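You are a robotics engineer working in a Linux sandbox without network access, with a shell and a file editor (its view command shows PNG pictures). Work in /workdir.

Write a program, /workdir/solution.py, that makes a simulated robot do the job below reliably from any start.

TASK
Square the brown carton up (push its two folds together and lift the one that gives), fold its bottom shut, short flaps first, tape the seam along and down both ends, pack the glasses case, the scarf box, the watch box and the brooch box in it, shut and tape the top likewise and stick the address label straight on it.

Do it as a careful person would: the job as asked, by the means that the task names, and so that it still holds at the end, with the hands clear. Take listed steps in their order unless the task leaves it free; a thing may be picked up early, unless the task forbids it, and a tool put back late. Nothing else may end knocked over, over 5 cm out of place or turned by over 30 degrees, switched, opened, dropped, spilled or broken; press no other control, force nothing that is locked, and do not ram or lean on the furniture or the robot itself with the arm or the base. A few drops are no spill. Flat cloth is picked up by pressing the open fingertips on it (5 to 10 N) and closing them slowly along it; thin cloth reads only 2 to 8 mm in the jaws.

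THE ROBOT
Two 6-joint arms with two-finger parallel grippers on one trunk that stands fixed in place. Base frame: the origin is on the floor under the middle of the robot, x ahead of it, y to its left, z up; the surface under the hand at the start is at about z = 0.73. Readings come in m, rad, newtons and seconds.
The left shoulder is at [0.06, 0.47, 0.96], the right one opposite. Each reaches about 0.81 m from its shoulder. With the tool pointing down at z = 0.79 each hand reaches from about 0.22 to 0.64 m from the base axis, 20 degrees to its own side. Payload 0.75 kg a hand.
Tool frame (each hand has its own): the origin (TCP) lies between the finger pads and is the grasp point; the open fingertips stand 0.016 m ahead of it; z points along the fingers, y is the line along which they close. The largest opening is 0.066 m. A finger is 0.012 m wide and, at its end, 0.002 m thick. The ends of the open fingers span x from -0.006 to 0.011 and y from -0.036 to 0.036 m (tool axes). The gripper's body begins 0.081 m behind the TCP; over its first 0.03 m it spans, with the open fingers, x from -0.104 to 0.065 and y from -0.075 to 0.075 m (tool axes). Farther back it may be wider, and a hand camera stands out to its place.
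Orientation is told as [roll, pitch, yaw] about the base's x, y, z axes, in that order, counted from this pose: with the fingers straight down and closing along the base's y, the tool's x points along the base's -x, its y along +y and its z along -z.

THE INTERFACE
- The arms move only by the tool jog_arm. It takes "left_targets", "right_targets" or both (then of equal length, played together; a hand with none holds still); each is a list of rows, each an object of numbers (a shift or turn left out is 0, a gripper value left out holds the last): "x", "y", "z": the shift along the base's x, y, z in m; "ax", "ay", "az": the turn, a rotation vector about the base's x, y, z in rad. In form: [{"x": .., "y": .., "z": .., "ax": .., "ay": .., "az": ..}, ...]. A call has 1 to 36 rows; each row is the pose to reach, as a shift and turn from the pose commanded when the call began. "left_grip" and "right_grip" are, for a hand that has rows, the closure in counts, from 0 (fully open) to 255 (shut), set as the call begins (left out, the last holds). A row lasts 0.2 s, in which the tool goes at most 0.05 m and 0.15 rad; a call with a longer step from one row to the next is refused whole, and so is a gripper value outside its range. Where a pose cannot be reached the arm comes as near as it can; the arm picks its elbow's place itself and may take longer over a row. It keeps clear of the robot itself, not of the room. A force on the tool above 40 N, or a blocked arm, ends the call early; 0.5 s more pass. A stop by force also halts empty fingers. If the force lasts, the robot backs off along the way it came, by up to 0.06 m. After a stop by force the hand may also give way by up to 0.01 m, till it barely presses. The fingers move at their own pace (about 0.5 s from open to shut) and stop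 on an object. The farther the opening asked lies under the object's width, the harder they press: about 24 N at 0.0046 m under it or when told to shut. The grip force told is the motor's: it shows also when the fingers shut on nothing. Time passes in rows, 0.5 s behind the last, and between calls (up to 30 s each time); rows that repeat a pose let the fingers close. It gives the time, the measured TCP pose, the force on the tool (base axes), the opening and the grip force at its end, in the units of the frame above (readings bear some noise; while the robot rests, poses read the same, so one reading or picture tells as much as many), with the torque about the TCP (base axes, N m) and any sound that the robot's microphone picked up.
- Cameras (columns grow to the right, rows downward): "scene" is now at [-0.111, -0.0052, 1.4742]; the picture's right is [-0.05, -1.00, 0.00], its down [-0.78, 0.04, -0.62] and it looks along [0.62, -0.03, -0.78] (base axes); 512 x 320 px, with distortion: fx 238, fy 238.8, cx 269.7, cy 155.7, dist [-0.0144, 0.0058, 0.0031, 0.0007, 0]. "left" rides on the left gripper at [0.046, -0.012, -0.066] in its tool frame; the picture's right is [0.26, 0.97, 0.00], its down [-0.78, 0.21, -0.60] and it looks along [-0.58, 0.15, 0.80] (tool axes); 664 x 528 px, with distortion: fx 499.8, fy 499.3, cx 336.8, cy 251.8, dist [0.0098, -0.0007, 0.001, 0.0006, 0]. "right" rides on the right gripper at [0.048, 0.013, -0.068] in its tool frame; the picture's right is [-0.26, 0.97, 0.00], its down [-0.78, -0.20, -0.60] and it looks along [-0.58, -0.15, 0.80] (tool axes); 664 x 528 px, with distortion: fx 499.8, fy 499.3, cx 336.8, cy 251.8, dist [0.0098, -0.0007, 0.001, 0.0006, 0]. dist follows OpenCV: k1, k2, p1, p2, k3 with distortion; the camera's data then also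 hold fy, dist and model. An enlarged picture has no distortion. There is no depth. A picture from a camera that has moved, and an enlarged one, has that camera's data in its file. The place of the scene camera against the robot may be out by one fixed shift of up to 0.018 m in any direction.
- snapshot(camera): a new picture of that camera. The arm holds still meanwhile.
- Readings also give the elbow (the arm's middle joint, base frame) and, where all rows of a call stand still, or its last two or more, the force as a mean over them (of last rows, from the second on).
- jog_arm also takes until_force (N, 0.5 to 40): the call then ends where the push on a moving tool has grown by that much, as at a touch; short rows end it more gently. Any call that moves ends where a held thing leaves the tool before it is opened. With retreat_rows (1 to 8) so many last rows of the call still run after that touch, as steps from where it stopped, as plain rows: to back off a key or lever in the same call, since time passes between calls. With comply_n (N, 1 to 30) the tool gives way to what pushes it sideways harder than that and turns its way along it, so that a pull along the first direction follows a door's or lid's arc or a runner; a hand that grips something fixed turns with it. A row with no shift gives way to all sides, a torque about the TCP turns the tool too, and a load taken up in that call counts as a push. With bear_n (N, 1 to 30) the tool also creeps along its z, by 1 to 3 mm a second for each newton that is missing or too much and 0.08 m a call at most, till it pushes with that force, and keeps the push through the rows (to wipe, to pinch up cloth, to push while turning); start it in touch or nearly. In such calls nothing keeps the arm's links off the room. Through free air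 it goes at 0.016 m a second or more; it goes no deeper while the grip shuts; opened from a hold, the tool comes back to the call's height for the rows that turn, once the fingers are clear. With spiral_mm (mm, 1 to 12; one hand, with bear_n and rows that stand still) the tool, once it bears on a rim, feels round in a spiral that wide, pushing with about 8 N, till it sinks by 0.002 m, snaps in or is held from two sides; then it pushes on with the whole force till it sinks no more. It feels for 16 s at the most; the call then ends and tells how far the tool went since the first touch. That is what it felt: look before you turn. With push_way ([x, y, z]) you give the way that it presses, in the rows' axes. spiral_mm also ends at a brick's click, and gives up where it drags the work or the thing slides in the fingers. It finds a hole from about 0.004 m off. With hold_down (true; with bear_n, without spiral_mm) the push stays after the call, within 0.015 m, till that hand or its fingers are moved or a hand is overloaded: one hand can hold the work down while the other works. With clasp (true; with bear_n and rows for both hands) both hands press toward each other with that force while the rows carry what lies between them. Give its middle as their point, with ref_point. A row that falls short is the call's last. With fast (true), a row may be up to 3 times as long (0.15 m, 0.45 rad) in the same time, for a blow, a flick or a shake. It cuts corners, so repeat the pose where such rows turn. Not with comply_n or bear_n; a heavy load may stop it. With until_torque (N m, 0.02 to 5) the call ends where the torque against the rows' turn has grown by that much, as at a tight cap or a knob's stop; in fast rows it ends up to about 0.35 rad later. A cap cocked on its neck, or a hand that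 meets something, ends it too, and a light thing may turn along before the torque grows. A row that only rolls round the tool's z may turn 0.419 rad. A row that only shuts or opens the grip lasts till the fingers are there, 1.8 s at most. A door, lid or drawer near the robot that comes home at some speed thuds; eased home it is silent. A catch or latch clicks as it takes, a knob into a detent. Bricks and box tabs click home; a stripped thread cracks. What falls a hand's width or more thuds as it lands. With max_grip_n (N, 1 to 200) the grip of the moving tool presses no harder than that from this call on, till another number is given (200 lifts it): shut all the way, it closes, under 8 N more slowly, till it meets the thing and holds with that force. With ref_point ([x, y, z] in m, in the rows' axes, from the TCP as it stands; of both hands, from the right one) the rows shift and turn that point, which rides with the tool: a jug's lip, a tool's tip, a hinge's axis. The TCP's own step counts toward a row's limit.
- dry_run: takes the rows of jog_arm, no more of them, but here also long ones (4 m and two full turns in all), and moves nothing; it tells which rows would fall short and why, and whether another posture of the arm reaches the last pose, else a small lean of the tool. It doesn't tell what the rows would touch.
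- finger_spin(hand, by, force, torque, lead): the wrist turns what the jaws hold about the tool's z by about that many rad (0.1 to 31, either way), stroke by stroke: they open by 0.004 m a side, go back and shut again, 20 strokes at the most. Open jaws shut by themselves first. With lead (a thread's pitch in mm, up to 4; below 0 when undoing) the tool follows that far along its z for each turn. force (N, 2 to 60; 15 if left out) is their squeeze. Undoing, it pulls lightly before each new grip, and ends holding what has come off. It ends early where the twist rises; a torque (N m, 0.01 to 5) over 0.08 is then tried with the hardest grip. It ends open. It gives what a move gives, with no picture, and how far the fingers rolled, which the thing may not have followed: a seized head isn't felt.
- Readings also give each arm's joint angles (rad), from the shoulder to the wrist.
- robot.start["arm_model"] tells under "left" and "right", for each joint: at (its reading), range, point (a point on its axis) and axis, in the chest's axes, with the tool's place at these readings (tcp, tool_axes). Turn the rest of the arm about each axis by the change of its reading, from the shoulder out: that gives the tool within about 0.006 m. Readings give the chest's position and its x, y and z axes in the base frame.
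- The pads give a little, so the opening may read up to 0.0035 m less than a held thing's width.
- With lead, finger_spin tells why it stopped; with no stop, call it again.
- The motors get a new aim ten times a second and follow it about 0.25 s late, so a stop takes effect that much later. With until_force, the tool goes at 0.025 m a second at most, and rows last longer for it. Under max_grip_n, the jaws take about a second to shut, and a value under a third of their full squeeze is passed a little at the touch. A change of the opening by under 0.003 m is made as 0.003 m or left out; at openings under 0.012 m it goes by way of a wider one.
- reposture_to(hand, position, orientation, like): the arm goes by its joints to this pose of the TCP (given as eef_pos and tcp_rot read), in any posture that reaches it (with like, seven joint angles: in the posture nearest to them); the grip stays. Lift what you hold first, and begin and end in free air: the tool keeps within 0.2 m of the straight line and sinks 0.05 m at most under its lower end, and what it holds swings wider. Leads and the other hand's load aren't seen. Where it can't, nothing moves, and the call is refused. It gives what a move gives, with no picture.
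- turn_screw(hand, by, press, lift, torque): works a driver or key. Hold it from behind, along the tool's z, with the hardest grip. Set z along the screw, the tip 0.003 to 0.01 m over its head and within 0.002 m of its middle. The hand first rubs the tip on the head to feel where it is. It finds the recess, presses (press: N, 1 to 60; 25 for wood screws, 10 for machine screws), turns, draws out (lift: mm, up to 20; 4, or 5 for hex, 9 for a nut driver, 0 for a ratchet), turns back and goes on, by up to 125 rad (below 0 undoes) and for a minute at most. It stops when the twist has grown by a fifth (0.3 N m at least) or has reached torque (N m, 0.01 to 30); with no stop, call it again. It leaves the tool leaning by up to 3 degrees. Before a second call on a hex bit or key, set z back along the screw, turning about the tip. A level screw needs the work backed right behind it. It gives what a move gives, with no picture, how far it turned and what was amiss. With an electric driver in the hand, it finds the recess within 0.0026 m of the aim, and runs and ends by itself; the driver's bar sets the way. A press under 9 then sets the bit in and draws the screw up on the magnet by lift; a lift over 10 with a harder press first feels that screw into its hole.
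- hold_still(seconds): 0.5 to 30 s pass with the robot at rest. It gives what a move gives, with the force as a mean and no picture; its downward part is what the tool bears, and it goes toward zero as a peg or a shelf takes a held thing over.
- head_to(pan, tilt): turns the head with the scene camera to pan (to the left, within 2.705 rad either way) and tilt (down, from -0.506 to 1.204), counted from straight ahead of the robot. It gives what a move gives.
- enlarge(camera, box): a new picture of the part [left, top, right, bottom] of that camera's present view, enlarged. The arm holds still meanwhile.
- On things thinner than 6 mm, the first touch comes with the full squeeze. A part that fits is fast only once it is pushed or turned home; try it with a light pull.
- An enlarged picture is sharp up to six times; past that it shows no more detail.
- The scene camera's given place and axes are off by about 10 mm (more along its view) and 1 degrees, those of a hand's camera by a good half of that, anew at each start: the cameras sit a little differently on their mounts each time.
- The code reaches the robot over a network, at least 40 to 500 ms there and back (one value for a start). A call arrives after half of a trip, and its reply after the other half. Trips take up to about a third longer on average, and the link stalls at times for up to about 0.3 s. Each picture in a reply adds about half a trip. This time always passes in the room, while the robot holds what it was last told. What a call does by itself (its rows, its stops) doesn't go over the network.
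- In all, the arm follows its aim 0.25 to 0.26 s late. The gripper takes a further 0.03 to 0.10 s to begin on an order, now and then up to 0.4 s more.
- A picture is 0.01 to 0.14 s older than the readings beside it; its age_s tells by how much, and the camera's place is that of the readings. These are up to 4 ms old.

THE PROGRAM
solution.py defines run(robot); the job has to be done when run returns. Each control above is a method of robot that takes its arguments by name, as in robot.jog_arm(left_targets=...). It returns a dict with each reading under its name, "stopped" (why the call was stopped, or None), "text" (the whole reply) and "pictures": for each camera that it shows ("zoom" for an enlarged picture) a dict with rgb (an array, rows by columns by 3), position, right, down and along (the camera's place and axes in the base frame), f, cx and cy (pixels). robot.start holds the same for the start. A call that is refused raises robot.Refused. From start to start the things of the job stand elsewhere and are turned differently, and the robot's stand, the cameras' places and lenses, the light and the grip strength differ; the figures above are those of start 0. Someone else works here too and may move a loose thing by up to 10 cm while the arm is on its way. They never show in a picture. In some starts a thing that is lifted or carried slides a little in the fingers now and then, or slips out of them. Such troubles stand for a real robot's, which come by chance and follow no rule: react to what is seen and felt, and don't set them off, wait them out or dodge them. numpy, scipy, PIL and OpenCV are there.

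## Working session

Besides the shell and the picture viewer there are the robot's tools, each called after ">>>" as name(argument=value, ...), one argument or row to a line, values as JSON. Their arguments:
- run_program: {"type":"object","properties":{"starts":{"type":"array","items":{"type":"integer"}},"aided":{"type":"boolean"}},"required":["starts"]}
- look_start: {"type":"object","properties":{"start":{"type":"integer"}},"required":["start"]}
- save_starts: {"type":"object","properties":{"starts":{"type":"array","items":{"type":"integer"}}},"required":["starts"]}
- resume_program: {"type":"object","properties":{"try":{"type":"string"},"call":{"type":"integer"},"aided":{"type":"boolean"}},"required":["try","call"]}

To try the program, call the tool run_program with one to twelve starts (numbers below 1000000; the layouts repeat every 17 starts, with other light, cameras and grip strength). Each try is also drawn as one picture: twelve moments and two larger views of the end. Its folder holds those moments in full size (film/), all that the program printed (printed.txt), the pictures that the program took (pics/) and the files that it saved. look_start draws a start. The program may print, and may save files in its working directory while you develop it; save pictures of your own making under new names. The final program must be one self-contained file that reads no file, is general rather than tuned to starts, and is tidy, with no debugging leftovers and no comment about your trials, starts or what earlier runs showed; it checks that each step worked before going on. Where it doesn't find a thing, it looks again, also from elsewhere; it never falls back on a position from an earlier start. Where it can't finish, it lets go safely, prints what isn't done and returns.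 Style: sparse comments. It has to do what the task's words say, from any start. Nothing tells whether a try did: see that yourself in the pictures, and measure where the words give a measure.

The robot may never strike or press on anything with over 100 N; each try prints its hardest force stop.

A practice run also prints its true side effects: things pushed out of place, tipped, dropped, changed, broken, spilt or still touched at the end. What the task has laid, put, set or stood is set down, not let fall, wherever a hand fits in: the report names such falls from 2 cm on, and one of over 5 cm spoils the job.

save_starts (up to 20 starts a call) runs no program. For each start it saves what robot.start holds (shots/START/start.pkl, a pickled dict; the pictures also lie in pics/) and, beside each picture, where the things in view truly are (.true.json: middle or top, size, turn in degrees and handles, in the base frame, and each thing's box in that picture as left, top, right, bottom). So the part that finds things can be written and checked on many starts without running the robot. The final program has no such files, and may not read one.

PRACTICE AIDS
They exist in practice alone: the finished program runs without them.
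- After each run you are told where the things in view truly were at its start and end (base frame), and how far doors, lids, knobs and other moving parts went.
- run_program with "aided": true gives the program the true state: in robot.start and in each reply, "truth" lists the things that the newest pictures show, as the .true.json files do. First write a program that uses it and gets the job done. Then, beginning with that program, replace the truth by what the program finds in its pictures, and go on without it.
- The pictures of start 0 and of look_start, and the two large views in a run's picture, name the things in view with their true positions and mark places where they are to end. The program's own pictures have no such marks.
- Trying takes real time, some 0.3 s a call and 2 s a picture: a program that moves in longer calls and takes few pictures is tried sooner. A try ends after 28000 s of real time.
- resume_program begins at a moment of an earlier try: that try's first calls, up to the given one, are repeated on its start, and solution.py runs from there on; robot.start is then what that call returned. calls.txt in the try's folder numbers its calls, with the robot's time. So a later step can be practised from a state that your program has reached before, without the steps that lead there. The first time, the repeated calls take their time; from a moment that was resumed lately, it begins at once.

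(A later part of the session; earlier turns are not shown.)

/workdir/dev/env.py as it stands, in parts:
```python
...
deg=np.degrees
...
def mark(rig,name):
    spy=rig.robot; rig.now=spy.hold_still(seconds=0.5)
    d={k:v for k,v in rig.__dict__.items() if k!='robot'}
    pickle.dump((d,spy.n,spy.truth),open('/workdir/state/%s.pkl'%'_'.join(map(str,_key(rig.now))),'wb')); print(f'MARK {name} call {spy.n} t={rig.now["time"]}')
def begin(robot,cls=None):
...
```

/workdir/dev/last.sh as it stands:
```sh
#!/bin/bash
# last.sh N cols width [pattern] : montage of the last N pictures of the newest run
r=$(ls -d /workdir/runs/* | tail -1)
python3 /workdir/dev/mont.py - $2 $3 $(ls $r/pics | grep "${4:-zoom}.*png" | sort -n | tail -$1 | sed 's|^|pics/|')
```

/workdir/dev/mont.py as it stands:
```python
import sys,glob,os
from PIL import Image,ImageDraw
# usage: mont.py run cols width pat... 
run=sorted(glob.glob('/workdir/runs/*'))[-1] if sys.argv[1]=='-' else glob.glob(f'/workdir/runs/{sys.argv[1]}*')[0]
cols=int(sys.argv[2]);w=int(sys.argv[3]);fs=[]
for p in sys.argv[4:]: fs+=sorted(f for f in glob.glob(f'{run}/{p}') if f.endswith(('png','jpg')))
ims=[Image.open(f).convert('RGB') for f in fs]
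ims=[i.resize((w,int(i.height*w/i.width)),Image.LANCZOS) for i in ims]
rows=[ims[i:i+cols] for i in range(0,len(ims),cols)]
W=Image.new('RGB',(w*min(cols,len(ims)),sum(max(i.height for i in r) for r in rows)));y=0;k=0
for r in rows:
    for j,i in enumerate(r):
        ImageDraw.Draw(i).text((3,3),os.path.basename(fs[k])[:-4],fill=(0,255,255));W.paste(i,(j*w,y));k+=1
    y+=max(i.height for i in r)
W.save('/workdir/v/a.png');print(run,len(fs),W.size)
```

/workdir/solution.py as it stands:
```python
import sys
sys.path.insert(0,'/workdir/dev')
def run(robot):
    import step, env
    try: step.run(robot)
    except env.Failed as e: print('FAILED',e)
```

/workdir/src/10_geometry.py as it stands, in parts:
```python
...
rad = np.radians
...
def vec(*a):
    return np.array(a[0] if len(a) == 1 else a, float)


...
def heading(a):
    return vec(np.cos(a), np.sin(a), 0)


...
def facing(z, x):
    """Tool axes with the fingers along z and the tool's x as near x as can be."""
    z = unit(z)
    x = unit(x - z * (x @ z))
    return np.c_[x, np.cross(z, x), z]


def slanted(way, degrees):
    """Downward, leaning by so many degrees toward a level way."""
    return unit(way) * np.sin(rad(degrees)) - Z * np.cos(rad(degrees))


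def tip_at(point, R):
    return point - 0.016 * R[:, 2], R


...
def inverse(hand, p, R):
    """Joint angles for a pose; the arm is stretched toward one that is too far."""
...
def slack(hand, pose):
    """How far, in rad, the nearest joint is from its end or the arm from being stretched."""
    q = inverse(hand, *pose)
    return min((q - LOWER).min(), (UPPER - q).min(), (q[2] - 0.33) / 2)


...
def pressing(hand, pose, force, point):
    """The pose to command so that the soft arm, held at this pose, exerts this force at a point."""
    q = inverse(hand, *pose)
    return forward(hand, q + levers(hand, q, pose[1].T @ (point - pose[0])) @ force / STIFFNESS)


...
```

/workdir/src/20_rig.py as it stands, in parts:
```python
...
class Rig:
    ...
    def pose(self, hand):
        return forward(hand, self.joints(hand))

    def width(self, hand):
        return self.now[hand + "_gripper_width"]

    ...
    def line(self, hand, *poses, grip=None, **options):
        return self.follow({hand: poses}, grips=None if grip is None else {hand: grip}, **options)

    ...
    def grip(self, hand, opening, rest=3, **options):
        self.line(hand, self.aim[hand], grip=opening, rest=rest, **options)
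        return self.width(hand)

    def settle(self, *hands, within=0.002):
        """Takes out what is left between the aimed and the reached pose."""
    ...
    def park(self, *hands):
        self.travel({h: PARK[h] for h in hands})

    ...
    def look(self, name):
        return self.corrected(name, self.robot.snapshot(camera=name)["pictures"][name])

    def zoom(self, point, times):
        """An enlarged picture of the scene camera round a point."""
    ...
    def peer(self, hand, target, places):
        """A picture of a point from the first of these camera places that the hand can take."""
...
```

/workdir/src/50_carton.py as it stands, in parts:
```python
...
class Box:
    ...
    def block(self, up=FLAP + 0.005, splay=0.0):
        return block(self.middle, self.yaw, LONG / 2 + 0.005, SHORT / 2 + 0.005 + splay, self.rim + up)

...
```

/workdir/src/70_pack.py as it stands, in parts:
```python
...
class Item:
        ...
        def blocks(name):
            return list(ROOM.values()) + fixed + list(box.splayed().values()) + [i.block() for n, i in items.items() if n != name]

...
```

>>> resume_program(
  try="061_start1",
  call=469,
  aided=true,
)

```text
start 1: the program ran to its end; ended at 1072 s after 6 calls; force stops 0; side effects: none; picture: runs/062_start1/film.png
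truly, at the start (base frame, m): brown carton middle [0.437, -0.145, 0.732], turned -90.0 degrees; glasses case middle [0.403, 0.105, 0.748], turned -89.0 degrees; brown carton inside top [0.392, -0.145, 0.818], turned -90.0 degrees; scarf box middle [0.487, 0.105, 0.745], turned -92.0 degrees; watch box middle [0.303, 0.233, 0.75], turned -132.0 degrees; brooch box middle [0.282, 0.145, 0.744], turned -100.0 degrees; address label middle [0.6, 0.115, 0.805], turned -90.0 degrees; brown carton back bottom flap middle [0.343, -0.315, 0.742], turned to 0.0 degrees (shut 90.0, open 0.0); brown carton back wall middle [0.437, -0.315, 0.742], turned to 178.0 degrees (shut 90.0, open 0.0); brown carton front bottom flap middle [0.343, -0.145, 0.732], turned to 0.0 degrees (shut 90.0, open 0.0); brown carton left bottom flap middle [0.347, -0.11, 0.739], turned to 0.0 degrees (shut 90.0, open 0.0); brown carton left wall middle [0.437, -0.11, 0.739], turned to 2.0 degrees (shut 90.0, open 0.0); brown carton back top flap middle [0.531, -0.315, 0.742], turned to 0.0 degrees (shut 90.0, open 0.0); brown carton front top flap middle [0.531, -0.145, 0.732], turned to 0.0 degrees (shut 90.0, open 0.0); brown carton left top flap middle [0.527, -0.11, 0.739], turned to 0.0 degrees (shut 90.0, open 0.0); red tape gun middle [0.451, -0.566, 0.759], turned 10.0 degrees
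truly, at the end (base frame, m): brown carton middle [0.374, -0.242, 0.782], turned 163.0 degrees; address label middle [0.6, 0.115, 0.805], turned -90.0 degrees; label feeder middle [0.626, 0.115, 0.767], turned -90.0 degrees; phone bridge middle [0.517, 0.295, 0.747], turned -90.0 degrees; brown carton back wall middle [0.431, -0.078, 0.782], turned to 88.0 degrees (shut 90.0, open 0.0); light bar middle [0.517, 0.359, 0.752], turned 0.0 degrees; brown carton back top flap middle [0.418, -0.119, 0.833], turned to 90.3 degrees (shut 90.0, open 0.0); bar rest middle [0.517, 0.4, 0.736], turned -90.0 degrees; light bar middle [0.517, 0.411, 0.752], turned 0.0 degrees; brown carton right top flap middle [0.327, -0.138, 0.829], turned to 90.0 degrees (shut 90.0, open 0.0); brown carton right wall middle [0.286, -0.123, 0.782], turned to 92.0 degrees (shut 90.0, open 0.0); red tape gun middle [0.462, -0.574, 0.759], turned 9.0 degrees; brown carton front top flap middle [0.387, -0.2, 0.833], turned to 90.2 degrees (shut 90.0, open 0.0); orange t-shirt middle [0.54, -0.809, 0.76], its own corners (two of the hem, then the upper outer ends) [[0.554, -0.843, 0.737], [0.557, -0.816, 0.731], [0.625, -0.751, 0.731], [0.439, -0.837, 0.731]], the middle of its top edge [0.522, -0.765, 0.732], 21% lying open; battery pack middle [0.342, 0.49, 0.753], turned -86.0 degrees
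truly, parts that move: brown carton back bottom flap turns from 90 (shut) to 0 (open) degrees: 0 at the start, 0 to 90 on the way, 90 at the end; brown carton back wall turns from 90 (shut) to 0 (open) degrees: 178 at the start, 87.9 to 178 on the way, 88 at the end; brown carton front bottom flap turns from 90 (shut) to 0 (open) degrees: 0 at the start, 0 to 0 on the way, 0 at the end; brown carton left bottom flap turns from 90 (shut) to 0 (open) degrees: 0 at the start, 0 to 0 on the way, 0 at the end; brown carton left wall turns from 90 (shut) to 0 (open) degrees: 2 at the start, 2 to 92.1 on the way, 92 at the end; brown carton back top flap turns from 90 (shut) to 0 (open) degrees: 0 at the start, 0 to 90.3 on the way, 90.3 at the end; brown carton front top flap turns from 90 (shut) to 0 (open) degrees: 0 at the start, 0 to 90.3 on the way, 90.2 at the end; brown carton left top flap turns from 90 (shut) to 0 (open) degrees: 0 at the start, 0 to 90 on the way, 90 at the end
resumed, mismatch 0.4
{'address label': {'name': 'address label', 'centre': [0.6, 0.115, 0.805], 'size': [0.076, 0.114, 0.0], 'yaw': -90.0, 'tilt': 0, 'foot_top_z': [0.804, 0.806]}, 'label feeder': {'name': 'label feeder', 'centre': [0.626, 0.115, 0.767], 'size': [0.12, 0.118, 0.075], 'yaw': -90.0, 'tilt': 0, 'foot_top_z': [0.73, 0.805]}}
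```

```bash
cd /workdir && dev/last.sh 4 2 700 .
```

```text
/workdir/runs/062_start1 4 (1400, 993)
```

View /workdir/v/a.png

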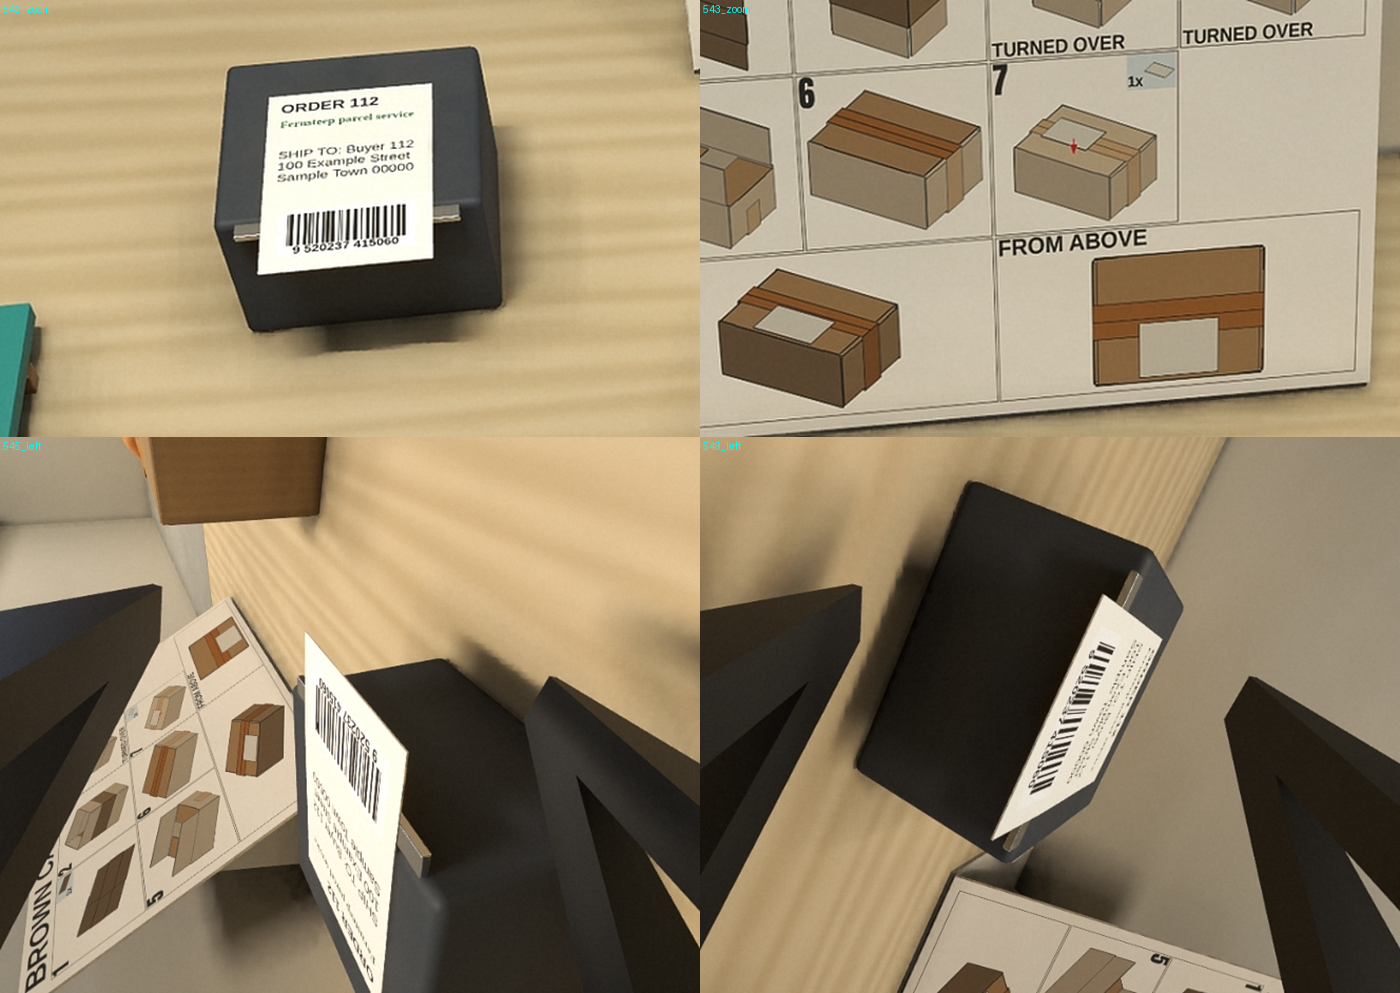

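```bash
cd /workdir && cat > src/80_label.py <<'E'


# Labelling

LABEL = 0.114, 0.076
LABEL_HEIGHT = 0.805
LABEL_ASIDE = -0.044


def label_pinch(middle, yaw, skew, sign, back=0.0, up=0.0, pitch=28):
    """The left hand with its jaws over and under the near end of a level label."""
    way = heading(yaw + skew)
    R = facing(slanted(way, 90 - pitch), sign * np.cross(Z, way))
    p, R = tip_at(middle - heading(yaw) * (LABEL[0] / 2 - 0.012) - way * back + Z * up, R)
    return p - R[:, 0] * 0.0025, R


def stick_label(rig, box, middle, yaw):
    target = box.at(0, LABEL_ASIDE, BOARD)
    skew, sign = max(((rad(s), g) for s in (-20, -30, -10, -40, 0) for g in (1, -1)),
                     key=lambda h: min(0.25, *[slack("left", label_pinch(*at, *h, back)) for at in ((middle, yaw), (target, box.yaw))
                                              for back in (0, 0.05)]))
    print(np.degrees(skew), sign)
    rig.go("left", label_pinch(middle, yaw, skew, sign, 0.05, 0.005), grip=0.03)
    rig.line("left", label_pinch(middle, yaw, skew, sign, 0.025), speed=0.02)
    rig.settle("left", within=0.001)
    rig.line("left", label_pinch(middle, yaw, skew, sign), speed=0.01, rest=1)
    lshow(rig, "at")
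    rig.grip("left", 0, rest=5, max_grip_n=200)
    lshow(rig, "shut")
    rig.line("left", label_pinch(middle, yaw, skew, sign, 0.01, 0.03), speed=0.005)
    lshow(rig, "peel")
    rig.line("left", label_pinch(middle, yaw, skew, sign, 0.04, 0.09), speed=0.01)
    lshow(rig, "up")
    rig.go("left", label_pinch(target, box.yaw, skew, sign, 0, 0.08), pace=0.6)
    rig.settle("left")
    lshow(rig, "over")
    mark(rig, "label over")
E
cat >> dev/env.py <<'E'
def lshow(rig,tag,cam=None):
    p,R=rig.pose('left'); rig.zoom(p+R[:,2]*0.05,5); l=rig.robot.fresh.get('address label')
    print(tag,'tip',p+R[:,2]*.016,'w',rig.width('left'),l and (l['centre'],l['yaw'],l['tilt'],l['foot_top_z']))
E
cat > dev/step.py <<'E'
from env import *
def run(robot):
    rig=begin(robot); rig.verbose=0
    rig.blocks['clutter'][5]=0.75; rig.blocks['feeder']=block((.626,.115),0,.06,.06,.81)
    box=Box((.4025,-.159),rad(-17.5),.833)
    stick_label(rig,box,vec(.6,.115,.805),0)
E
```

```text
(no output)
```

>>> resume_program(
  try="061_start1",
  call=469,
  aided=true,
)

```text
start 1: the program ran to its end; ended at 1090 s after 17 calls; force stops 0; side effects: order label is still touched; picture: runs/063_start1/film.png
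truly, at the start (base frame, m): brown carton middle [0.437, -0.145, 0.732], turned -90.0 degrees; glasses case middle [0.403, 0.105, 0.748], turned -89.0 degrees; brown carton inside top [0.392, -0.145, 0.818], turned -90.0 degrees; scarf box middle [0.487, 0.105, 0.745], turned -92.0 degrees; watch box middle [0.303, 0.233, 0.75], turned -132.0 degrees; brooch box middle [0.282, 0.145, 0.744], turned -100.0 degrees; address label middle [0.6, 0.115, 0.805], turned -90.0 degrees; brown carton back bottom flap middle [0.343, -0.315, 0.742], turned to 0.0 degrees (shut 90.0, open 0.0); brown carton back wall middle [0.437, -0.315, 0.742], turned to 178.0 degrees (shut 90.0, open 0.0); brown carton front bottom flap middle [0.343, -0.145, 0.732], turned to 0.0 degrees (shut 90.0, open 0.0); brown carton left bottom flap middle [0.347, -0.11, 0.739], turned to 0.0 degrees (shut 90.0, open 0.0); brown carton left wall middle [0.437, -0.11, 0.739], turned to 2.0 degrees (shut 90.0, open 0.0); brown carton back top flap middle [0.531, -0.315, 0.742], turned to 0.0 degrees (shut 90.0, open 0.0); brown carton front top flap middle [0.531, -0.145, 0.732], turned to 0.0 degrees (shut 90.0, open 0.0); brown carton left top flap middle [0.527, -0.11, 0.739], turned to 0.0 degrees (shut 90.0, open 0.0); red tape gun middle [0.451, -0.566, 0.759], turned 10.0 degrees
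truly, at the end (base frame, m): brown carton middle [0.374, -0.242, 0.782], turned 163.0 degrees; address label middle [0.381, -0.197, 0.894], turned -112.0 degrees; brown carton right top flap middle [0.327, -0.138, 0.829], turned to 90.0 degrees (shut 90.0, open 0.0); brown carton front top flap middle [0.387, -0.2, 0.833], turned to 90.2 degrees (shut 90.0, open 0.0); brown carton back top flap middle [0.418, -0.119, 0.833], turned to 90.3 degrees (shut 90.0, open 0.0); brown carton right wall middle [0.286, -0.123, 0.782], turned to 92.0 degrees (shut 90.0, open 0.0); brown carton left top flap middle [0.478, -0.181, 0.829], turned to 90.0 degrees (shut 90.0, open 0.0); brown carton back wall middle [0.431, -0.078, 0.782], turned to 88.0 degrees (shut 90.0, open 0.0); brown carton left wall middle [0.519, -0.195, 0.782], turned to 92.0 degrees (shut 90.0, open 0.0); red tape gun middle [0.462, -0.574, 0.759], turned 9.0 degrees; orange t-shirt middle [0.54, -0.809, 0.76], its own corners (two of the hem, then the upper outer ends) [[0.554, -0.843, 0.737], [0.557, -0.816, 0.731], [0.625, -0.751, 0.731], [0.439, -0.837, 0.731]], the middle of its top edge [0.522, -0.765, 0.732], 21% lying open; label feeder middle [0.626, 0.115, 0.767], turned -90.0 degrees
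truly, parts that move: brown carton back bottom flap turns from 90 (shut) to 0 (open) degrees: 0 at the start, 0 to 0 on the way, 0 at the end; brown carton back wall turns from 90 (shut) to 0 (open) degrees: 178 at the start, 88 to 178 on the way, 88 at the end; brown carton front bottom flap turns from 90 (shut) to 0 (open) degrees: 0 at the start, 0 to 0 on the way, 0 at the end; brown carton left bottom flap turns from 90 (shut) to 0 (open) degrees: 0 at the start, 0 to 0 on the way, 0 at the end; brown carton left wall turns from 90 (shut) to 0 (open) degrees: 2 at the start, 2 to 92 on the way, 92 at the end; brown carton back top flap turns from 90 (shut) to 0 (open) degrees: 0 at the start, 0 to 90.3 on the way, 90.3 at the end; brown carton front top flap turns from 90 (shut) to 0 (open) degrees: 0 at the start, 0 to 90.2 on the way, 90.2 at the end; brown carton left top flap turns from 90 (shut) to 0 (open) degrees: 0 at the start, 0 to 90 on the way, 90 at the end
resumed, mismatch 0.4
-20.0 1
at tip [0.554 0.114 0.806] w 0.0306 ([0.6, 0.115, 0.805], -90.0, 0, [0.804, 0.806])
shut tip [0.558 0.113 0.814] w 0.0001 ([0.603, 0.113, 0.816], -93.0, 6, [0.805, 0.826])
peel tip [0.546 0.117 0.836] w 0.0 ([0.589, 0.117, 0.828], -94.0, 21, [0.805, 0.85])
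up tip [0.516 0.126 0.898] w 0.0 ([0.551, 0.128, 0.872], -94.0, 41, [0.833, 0.911])
over tip [ 0.345 -0.189  0.916] w 0.0 ([0.381, -0.197, 0.893], -112.0, 41, [0.854, 0.932])
MARK label over call 486 t=1089.4
```

```bash
cd /workdir && dev/last.sh 6 3 500
```

```text
/workdir/runs/063_start1 5 (1500, 624)
```

View /workdir/v/a.png

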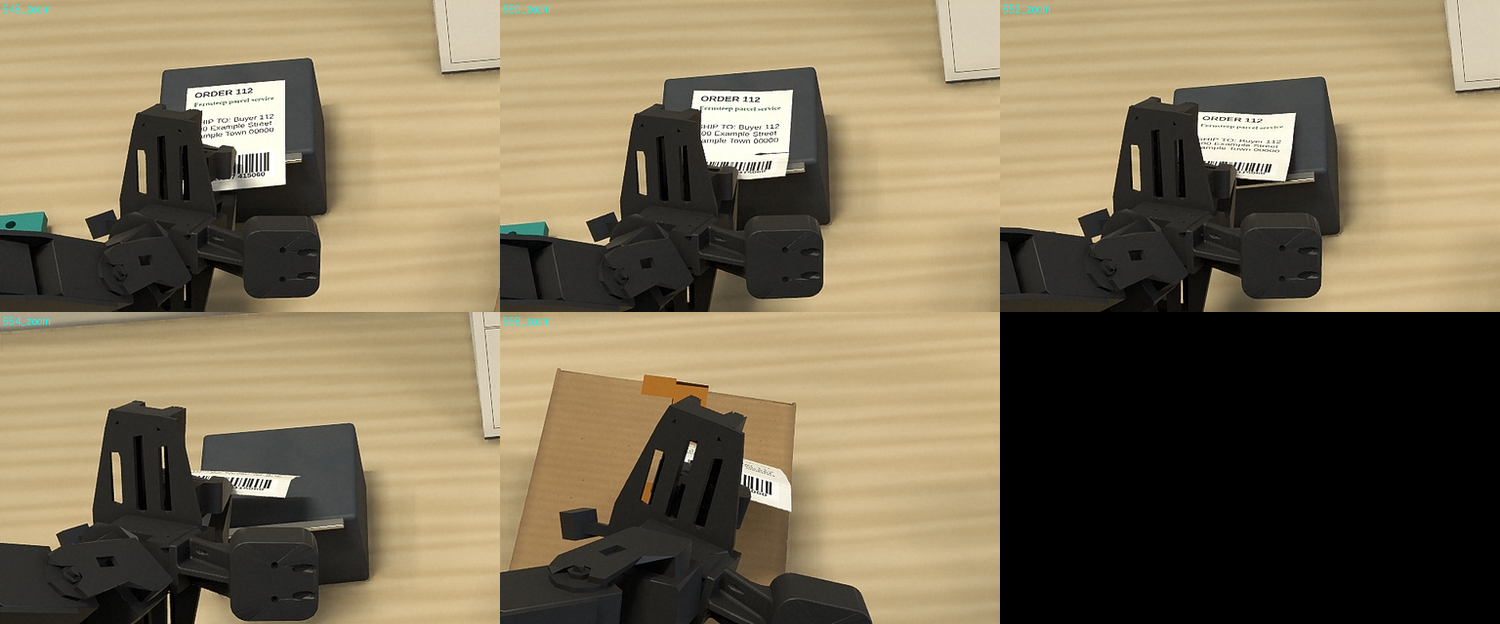

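```bash
cd /workdir && cat > src/80_label.py <<'E'


# Labelling

LABEL = 0.114, 0.076
LABEL_HEIGHT = 0.805
LABEL_ASIDE = -0.04


def label_pinch(middle, yaw, skew, sign, back=0.0, up=0.0, pitch=28):
    """The left hand with its jaws over and under the near end of a level label, whose cross axis stays level in them."""
    R = rz(yaw) @ ry(rad(pitch)) @ rz(skew) @ facing(X, sign * Y)
    p, R = tip_at(middle - heading(yaw) * (LABEL[0] / 2 - 0.013 + back) + Z * up, R)
    return p - R[:, 0] * 0.0025, R


def stick_label(rig, box, middle, yaw):
    target = box.at(0, LABEL_ASIDE, BOARD)
    skew, sign = max(((rad(s), g) for s in (-20, -30, -10, -40, 0) for g in (1, -1)),
                     key=lambda h: min(0.25, *[slack("left", label_pinch(*at, *h, back)) for at in ((middle, yaw), (target, box.yaw))
                                              for back in (0, 0.05)]))

    def take(*a, **k):
        return label_pinch(middle, yaw, skew, sign, *a, **k)

    def lay(*a, **k):
        return label_pinch(target, box.yaw, skew, sign, *a, **k)

    def press(along, up, force=0.0):
        point = target + box.along * along + Z * up
        return pressing("right", tip_at(point, facing(-Z, -box.along)), -Z * force, point)

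    rig.go("left", take(0.05, 0.005), grip=0.03)
    rig.line("left", take(0.025, -0.002), speed=0.02)
    rig.settle("left", within=0.001)
    rig.line("left", take(0, -0.002), speed=0.01, rest=1)
    rig.grip("left", 0, rest=5, max_grip_n=200)
    lshow(rig, "shut")
    rig.line("left", take(0, 0.03), take(0.01, 0.1), speed=0.01)
    lshow(rig, "up")
    rig.go("left", lay(-0.028, 0.1), pace=0.6)
    rig.peer("right", target + Z * 0.03, [target - box.across * 0.2 + box.along * 0.04 + Z * 0.08])
    rig.line("left", lay(-0.028, 0.075), speed=0.01)
    rig.settle("left", within=0.001)
    for step in ((-0.026, 0.062), (-0.016, 0.045), (-0.005, 0.025), (0, 0.008)):
        rig.line("left", lay(*step), speed=0.005, rest=1)
        rig.look("right")
        lshow(rig, str(step))
    mark(rig, "label laid")
    rig.go("right", press(0.04, 0.04), grip=0.045)
    rig.settle("right")
    rig.line("right", press(0.04, 0), press(0.04, 0, 6), speed=0.008, rest=3)
    lshow(rig, "pressed")
    rig.line("left", lay(0, 0.012), grip=0.008, rest=3)
    lshow(rig, "opened")
    rig.line("left", lay(0.03, 0.012), speed=0.005, rest=1)
    lshow(rig, "out")
    rig.line("left", lay(0.05, 0.06), speed=0.02)
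    rig.park("left")
    for along in (0.02, 0, -0.02, -0.04):
        rig.line("right", press(along + 0.02, 0.008), press(along, 0.008), press(along, 0), press(along, 0, 6), speed=0.01, rest=2)
        lshow(rig, "press", "right")
    rig.line("right", press(-0.04, 0), press(-0.04, 0.06), speed=0.02)
    rig.park("right")
    rig.zoom(target, 5)
E
sed -i "s/def lshow(rig,tag,cam=None):/def lshow(rig,tag,cam='left'):/; s/p,R=rig.pose('left'); rig.zoom(p+R\[:,2\]\*0.05,5)/p,R=rig.pose(cam); rig.zoom(p+R[:,2]*0.05,5)/" dev/env.py
```

```text
(no output)
```

>>> resume_program(
  try="061_start1",
  call=469,
  aided=true,
)

```text
start 1: the program ran to its end; ended at 1102 s after 14 calls; force stops 0; side effects: order label is still touched; picture: runs/064_start1/film.png
truly, at the start (base frame, m): brown carton middle [0.437, -0.145, 0.732], turned -90.0 degrees; glasses case middle [0.403, 0.105, 0.748], turned -89.0 degrees; brown carton inside top [0.392, -0.145, 0.818], turned -90.0 degrees; scarf box middle [0.487, 0.105, 0.745], turned -92.0 degrees; watch box middle [0.303, 0.233, 0.75], turned -132.0 degrees; brooch box middle [0.282, 0.145, 0.744], turned -100.0 degrees; address label middle [0.6, 0.115, 0.805], turned -90.0 degrees; brown carton back bottom flap middle [0.343, -0.315, 0.742], turned to 0.0 degrees (shut 90.0, open 0.0); brown carton back wall middle [0.437, -0.315, 0.742], turned to 178.0 degrees (shut 90.0, open 0.0); brown carton front bottom flap middle [0.343, -0.145, 0.732], turned to 0.0 degrees (shut 90.0, open 0.0); brown carton left bottom flap middle [0.347, -0.11, 0.739], turned to 0.0 degrees (shut 90.0, open 0.0); brown carton left wall middle [0.437, -0.11, 0.739], turned to 2.0 degrees (shut 90.0, open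 0.0); brown carton back top flap middle [0.531, -0.315, 0.742], turned to 0.0 degrees (shut 90.0, open 0.0); brown carton front top flap middle [0.531, -0.145, 0.732], turned to 0.0 degrees (shut 90.0, open 0.0); brown carton left top flap middle [0.527, -0.11, 0.739], turned to 0.0 degrees (shut 90.0, open 0.0); red tape gun middle [0.451, -0.566, 0.759], turned 10.0 degrees
truly, at the end (base frame, m): brown carton middle [0.374, -0.242, 0.782], turned 163.0 degrees; address label middle [0.407, -0.206, 0.973], turned -107.0 degrees; brown carton front top flap middle [0.387, -0.2, 0.833], turned to 90.2 degrees (shut 90.0, open 0.0); brown carton right top flap middle [0.327, -0.138, 0.829], turned to 90.0 degrees (shut 90.0, open 0.0); brown carton back top flap middle [0.418, -0.119, 0.833], turned to 90.3 degrees (shut 90.0, open 0.0); brown carton right wall middle [0.286, -0.123, 0.782], turned to 92.0 degrees (shut 90.0, open 0.0); red tape gun middle [0.462, -0.574, 0.759], turned 9.0 degrees; orange t-shirt middle [0.54, -0.809, 0.76], its own corners (two of the hem, then the upper outer ends) [[0.554, -0.843, 0.737], [0.557, -0.816, 0.731], [0.625, -0.751, 0.731], [0.439, -0.837, 0.731]], the middle of its top edge [0.522, -0.765, 0.732], 21% lying open
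truly, parts that move: brown carton back bottom flap turns from 90 (shut) to 0 (open) degrees: 0 at the start, 0 to 0 on the way, 0 at the end; brown carton back wall turns from 90 (shut) to 0 (open) degrees: 178 at the start, 88 to 178 on the way, 88 at the end; brown carton front bottom flap turns from 90 (shut) to 0 (open) degrees: 0 at the start, 0 to 0 on the way, 0 at the end; brown carton left bottom flap turns from 90 (shut) to 0 (open) degrees: 0 at the start, 0 to 0 on the way, 0 at the end; brown carton left wall turns from 90 (shut) to 0 (open) degrees: 2 at the start, 2 to 2 on the way, 2 at the end; brown carton back top flap turns from 90 (shut) to 0 (open) degrees: 0 at the start, 0 to 90.3 on the way, 90.3 at the end; brown carton front top flap turns from 90 (shut) to 0 (open) degrees: 0 at the start, 0 to 90.2 on the way, 90.2 at the end; brown carton left top flap turns from 90 (shut) to 0 (open) degrees: 0 at the start, 0 to 0 on the way, 0 at the end
resumed, mismatch 0.4
shut tip [0.56  0.116 0.812] w 0.0 ([0.602, 0.115, 0.814], -88.0, 0, [0.805, 0.822])
up tip [0.546 0.117 0.904] w 0.0 ([0.578, 0.115, 0.878], -89.0, 41, [0.843, 0.914])
   [483]>> left hand out of reach, approached as far as the arm can: row 14 (row 14: joint 6 at its end (1 is at the shoulder); short by 0.013 m and 0.0 rad)
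FAILED out of reach
```

```bash
cd /workdir && dev/last.sh 20 5 320 .
```

```text
/workdir/runs/064_start1 2 (640, 200)
```

View /workdir/v/a.png

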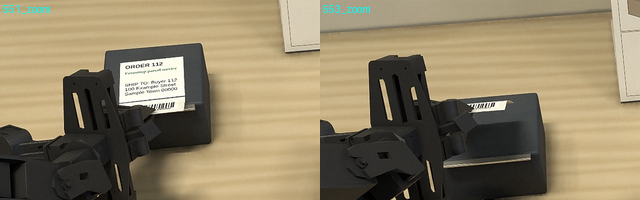

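```bash
cd /workdir && cat > dev/t5.py <<'E'
from dry import *
box=Box((.4025,-.159),rad(-17.5),.833); target = box.at(0, LABEL_ASIDE, BOARD)
for s in (0,-20,-30,-40):
  for g in (1,-1):
    print(s,g,*[inverse('left',*label_pinch(*a)).round(2) for a in ((vec(.6,.115,.805),0,rad(s),g),(vec(.6,.115,.805),0,rad(s),g,.01,.1),(target,box.yaw,rad(s),g,-.028,.1),(target,box.yaw,rad(s),g))])
E
cd dev; python3 t5.py; python3 - <<'E'
import json
for k in range(17):
    T={t['name']:t for t in json.load(open(f'/workdir/shots/{k}/pics/000_scene.true.json'))['things']}; l=T.get('address label'); print(k,l and (l['centre'][:2],l['yaw']+90),end='; ')
E
```

```text
0 1 [ 0.86  0.82  1.54 -1.69  0.74  0.67] [ 0.88  0.59  1.58 -1.47  0.75  0.38] [ 1.36  1.25  0.2  -0.97  1.18 -0.38] [ 1.4   1.41  0.2  -1.05  1.13 -0.21]
0 -1 [ 0.86  0.81  1.56 -1.71  0.74 -2.46] [ 0.87  0.58  1.6  -1.48  0.75 -2.75] [ 1.35  1.25  0.2  -0.97  1.18  2.76] [ 1.39  1.34  0.34 -1.08  1.09  3.01]
-20 1 [ 0.73  0.74  1.77 -2.52  0.54  1.35] [ 0.75  0.48  1.81 -2.19  0.39  1.  ] [ 1.27  0.9   0.89 -1.08  0.59 -0.11] [ 1.32  1.    1.06 -1.48  0.55  0.38]
-20 -1 [ 0.72  0.74  1.77 -2.54  0.54 -1.77] [ 0.74  0.48  1.82 -2.22  0.39 -2.12] [ 1.27  0.89  0.92 -1.1   0.58  3.05] [ 1.31  0.99  1.09 -1.51  0.54 -2.74]
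-30 1 [ 0.65  0.74  1.81 -3.02  0.56  1.76] [ 0.66  0.47  1.87 -2.92  0.35  1.66] [ 1.22  0.82  1.07 -1.21  0.32  0.02] [ 1.26  0.94  1.21 -1.93  0.37  0.8 ]
-30 -1 [ 0.64  0.74  1.81 -3.05  0.57 -1.37] [ 0.65  0.47  1.87 -2.95  0.35 -1.46] [ 1.21  0.82  1.09 -1.24  0.31 -3.09] [ 1.25  0.93  1.23 -1.96  0.36 -2.31]
-40 1 [0.56 0.76 1.81 2.83 0.65 2.08] [0.57 0.49 1.88 2.73 0.45 2.2 ] [ 1.15  0.79  1.17 -1.79  0.08  0.58] [ 1.19  0.92  1.29 -2.72  0.3   1.54]
-40 -1 [ 0.55  0.77  1.81  2.81  0.66 -1.06] [ 0.56  0.49  1.88  2.71  0.46 -0.92] [ 1.15  0.79  1.17 -1.9   0.08 -2.45] [ 1.19  0.92  1.3  -2.75  0.3  -1.57]
0 ([0.556, 0.183], -14.0); 1 ([0.6, 0.115], 0.0); 2 ([0.686, 0.183], -11.0); 3 ([0.65, 0.115], 0.0); 4 ([0.609, 0.095], 30.0); 5 ([0.65, 0.115], 0.0); 6 ([0.65, 0.115], 0.0); 7 ([0.531, 0.078], 14.0); 8 ([0.65, 0.115], 0.0); 9 ([0.616, 0.109], 7.0); 10 ([0.632, 0.178], 17.0); 11 ([0.65, 0.115], 0.0); 12 ([0.593, 0.072], 17.0); 13 ([0.659, 0.137], 3.0); 14 ([0.637, 0.143], -22.0); 15 ([0.65, 0.115], 0.0); 16 ([0.65, 0.115], 0.0); 
```

```bash
cd /workdir && sed -i 's/^LOWER = .*/LOWER = vec(-3.0, -1.8, 0.035, -2.92, 0.15, -2.92)/; s/^UPPER = .*/UPPER = vec(3.0, 1.2217, 3.106, 2.92, 2.199, 2.92)/' src/10_geometry.py && cat > dev/t5.py <<'E'
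from dry import *
import json
for pose in ((.40,-.165,-20),(.40,-.185,-16)):
  box=Box(pose[:2],rad(pose[2]),.833); target = box.at(0, LABEL_ASIDE, BOARD)
  for k in (0,1,2,3,4,7,10,12,14):
    T={t['name']:t for t in json.load(open(f'/workdir/shots/{k}/pics/000_scene.true.json'))['things']}; l=T.get('address label'); m=vec(l['centre']); y=rad(l['yaw']+90)
    o=[]
    for p1,p2 in ((20,28),(28,28),(28,40),(40,40)):
        best=max((min(slack('left',p) for p in P)-(abs(np.diff([inverse('left',*p) for p in P],axis=0)).max()>3),s) for s in range(-50,21,5)
            for P in [[label_pinch(m,y,rad(s),1,b,u,p1) for b,u in((.04,0),(0,0),(.01,.1))]+[label_pinch(target,box.yaw,rad(s),1,b,u,p2) for b,u in((-.028,.1),(0,0),(.03,.012))]])
        o.append(f'{best[0]:5.2f}@{best[1]:3d}')
    print(k,round(deg(y)),*o)
E
cd dev; python3 t5.py
```

```text
0 -14  0.02@-10  0.03@-10 -0.07@ -5 -0.07@ -5
1 0  0.23@-20  0.23@-20  0.18@-20  0.07@-20
2 -11 -0.04@-10 -0.01@-10  0.09@-20 -0.07@ -5
3 0  0.23@-20  0.19@-15  0.15@-20  0.07@-15
4 30  0.21@-25  0.26@-25  0.21@-25  0.21@-25
7 14  0.26@-25  0.26@-25  0.21@-25  0.21@-25
10 17  0.26@-25  0.26@-25  0.21@-25  0.18@-25
12 17  0.26@-25  0.26@-25  0.21@-25  0.21@-25
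14 -22 -0.05@-50 -0.05@-50 -0.08@ -5 -0.07@ -5
0 -14 -0.16@-15 -0.19@  5  0.14@-30 -0.13@ -5
1 0  0.13@-25  0.14@-25  0.03@-25 -0.05@-25
2 -11 -0.19@  5  0.18@-30 -0.07@-20 -0.13@ -5
3 0  0.09@-20  0.09@-20  0.03@-25 -0.05@-25
4 30  0.18@-30  0.18@-30  0.14@-30  0.14@-30
7 14  0.18@-30  0.18@-30  0.14@-30  0.14@-30
10 17  0.18@-30  0.18@-30  0.14@-30  0.07@-30
12 17  0.18@-30  0.18@-30  0.14@-30  0.14@-30
14 -22  0.01@-40  0.15@-30 -0.13@ -5 -0.13@ -5
```

```bash
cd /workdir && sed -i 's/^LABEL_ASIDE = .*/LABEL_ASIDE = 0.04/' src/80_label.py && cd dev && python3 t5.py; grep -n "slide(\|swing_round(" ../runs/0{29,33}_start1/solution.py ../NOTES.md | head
```

```text
0 -14  0.28@  0  0.28@  0  0.25@ -5  0.20@  0
1 0  0.37@-10  0.37@-10  0.36@-10  0.30@ -5
2 -11  0.28@  0  0.22@  5  0.19@  0  0.13@  5
3 0  0.35@-15  0.33@ -5  0.33@-10  0.30@ -5
4 30  0.16@-20  0.22@-20  0.17@-20  0.23@-15
7 14  0.35@-15  0.37@-10  0.36@-10  0.36@-10
10 17  0.36@-15  0.37@-10  0.36@-10  0.36@-10
12 17  0.24@-20  0.29@-15  0.29@-15  0.30@-10
14 -22  0.22@  5  0.20@  5  0.17@-20  0.12@  5
0 -14  0.20@ -5  0.23@ -5  0.15@ -5  0.07@ -5
1 0  0.33@-20  0.31@-15  0.31@-15  0.24@-10
2 -11  0.18@ -5  0.16@  0  0.10@ -5 -0.00@ -5
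3 0  0.32@-15  0.28@-10  0.24@-10  0.22@-10
4 30  0.21@-25  0.24@-25  0.22@-20  0.28@-20
7 14  0.35@-20  0.35@-20  0.31@-15  0.31@-15
10 17  0.35@-20  0.35@-20  0.31@-15  0.31@-15
12 17  0.27@-20  0.33@-20  0.29@-15  0.31@-15
14 -22  0.10@  0  0.12@  0  0.24@-20 -0.07@  5
```

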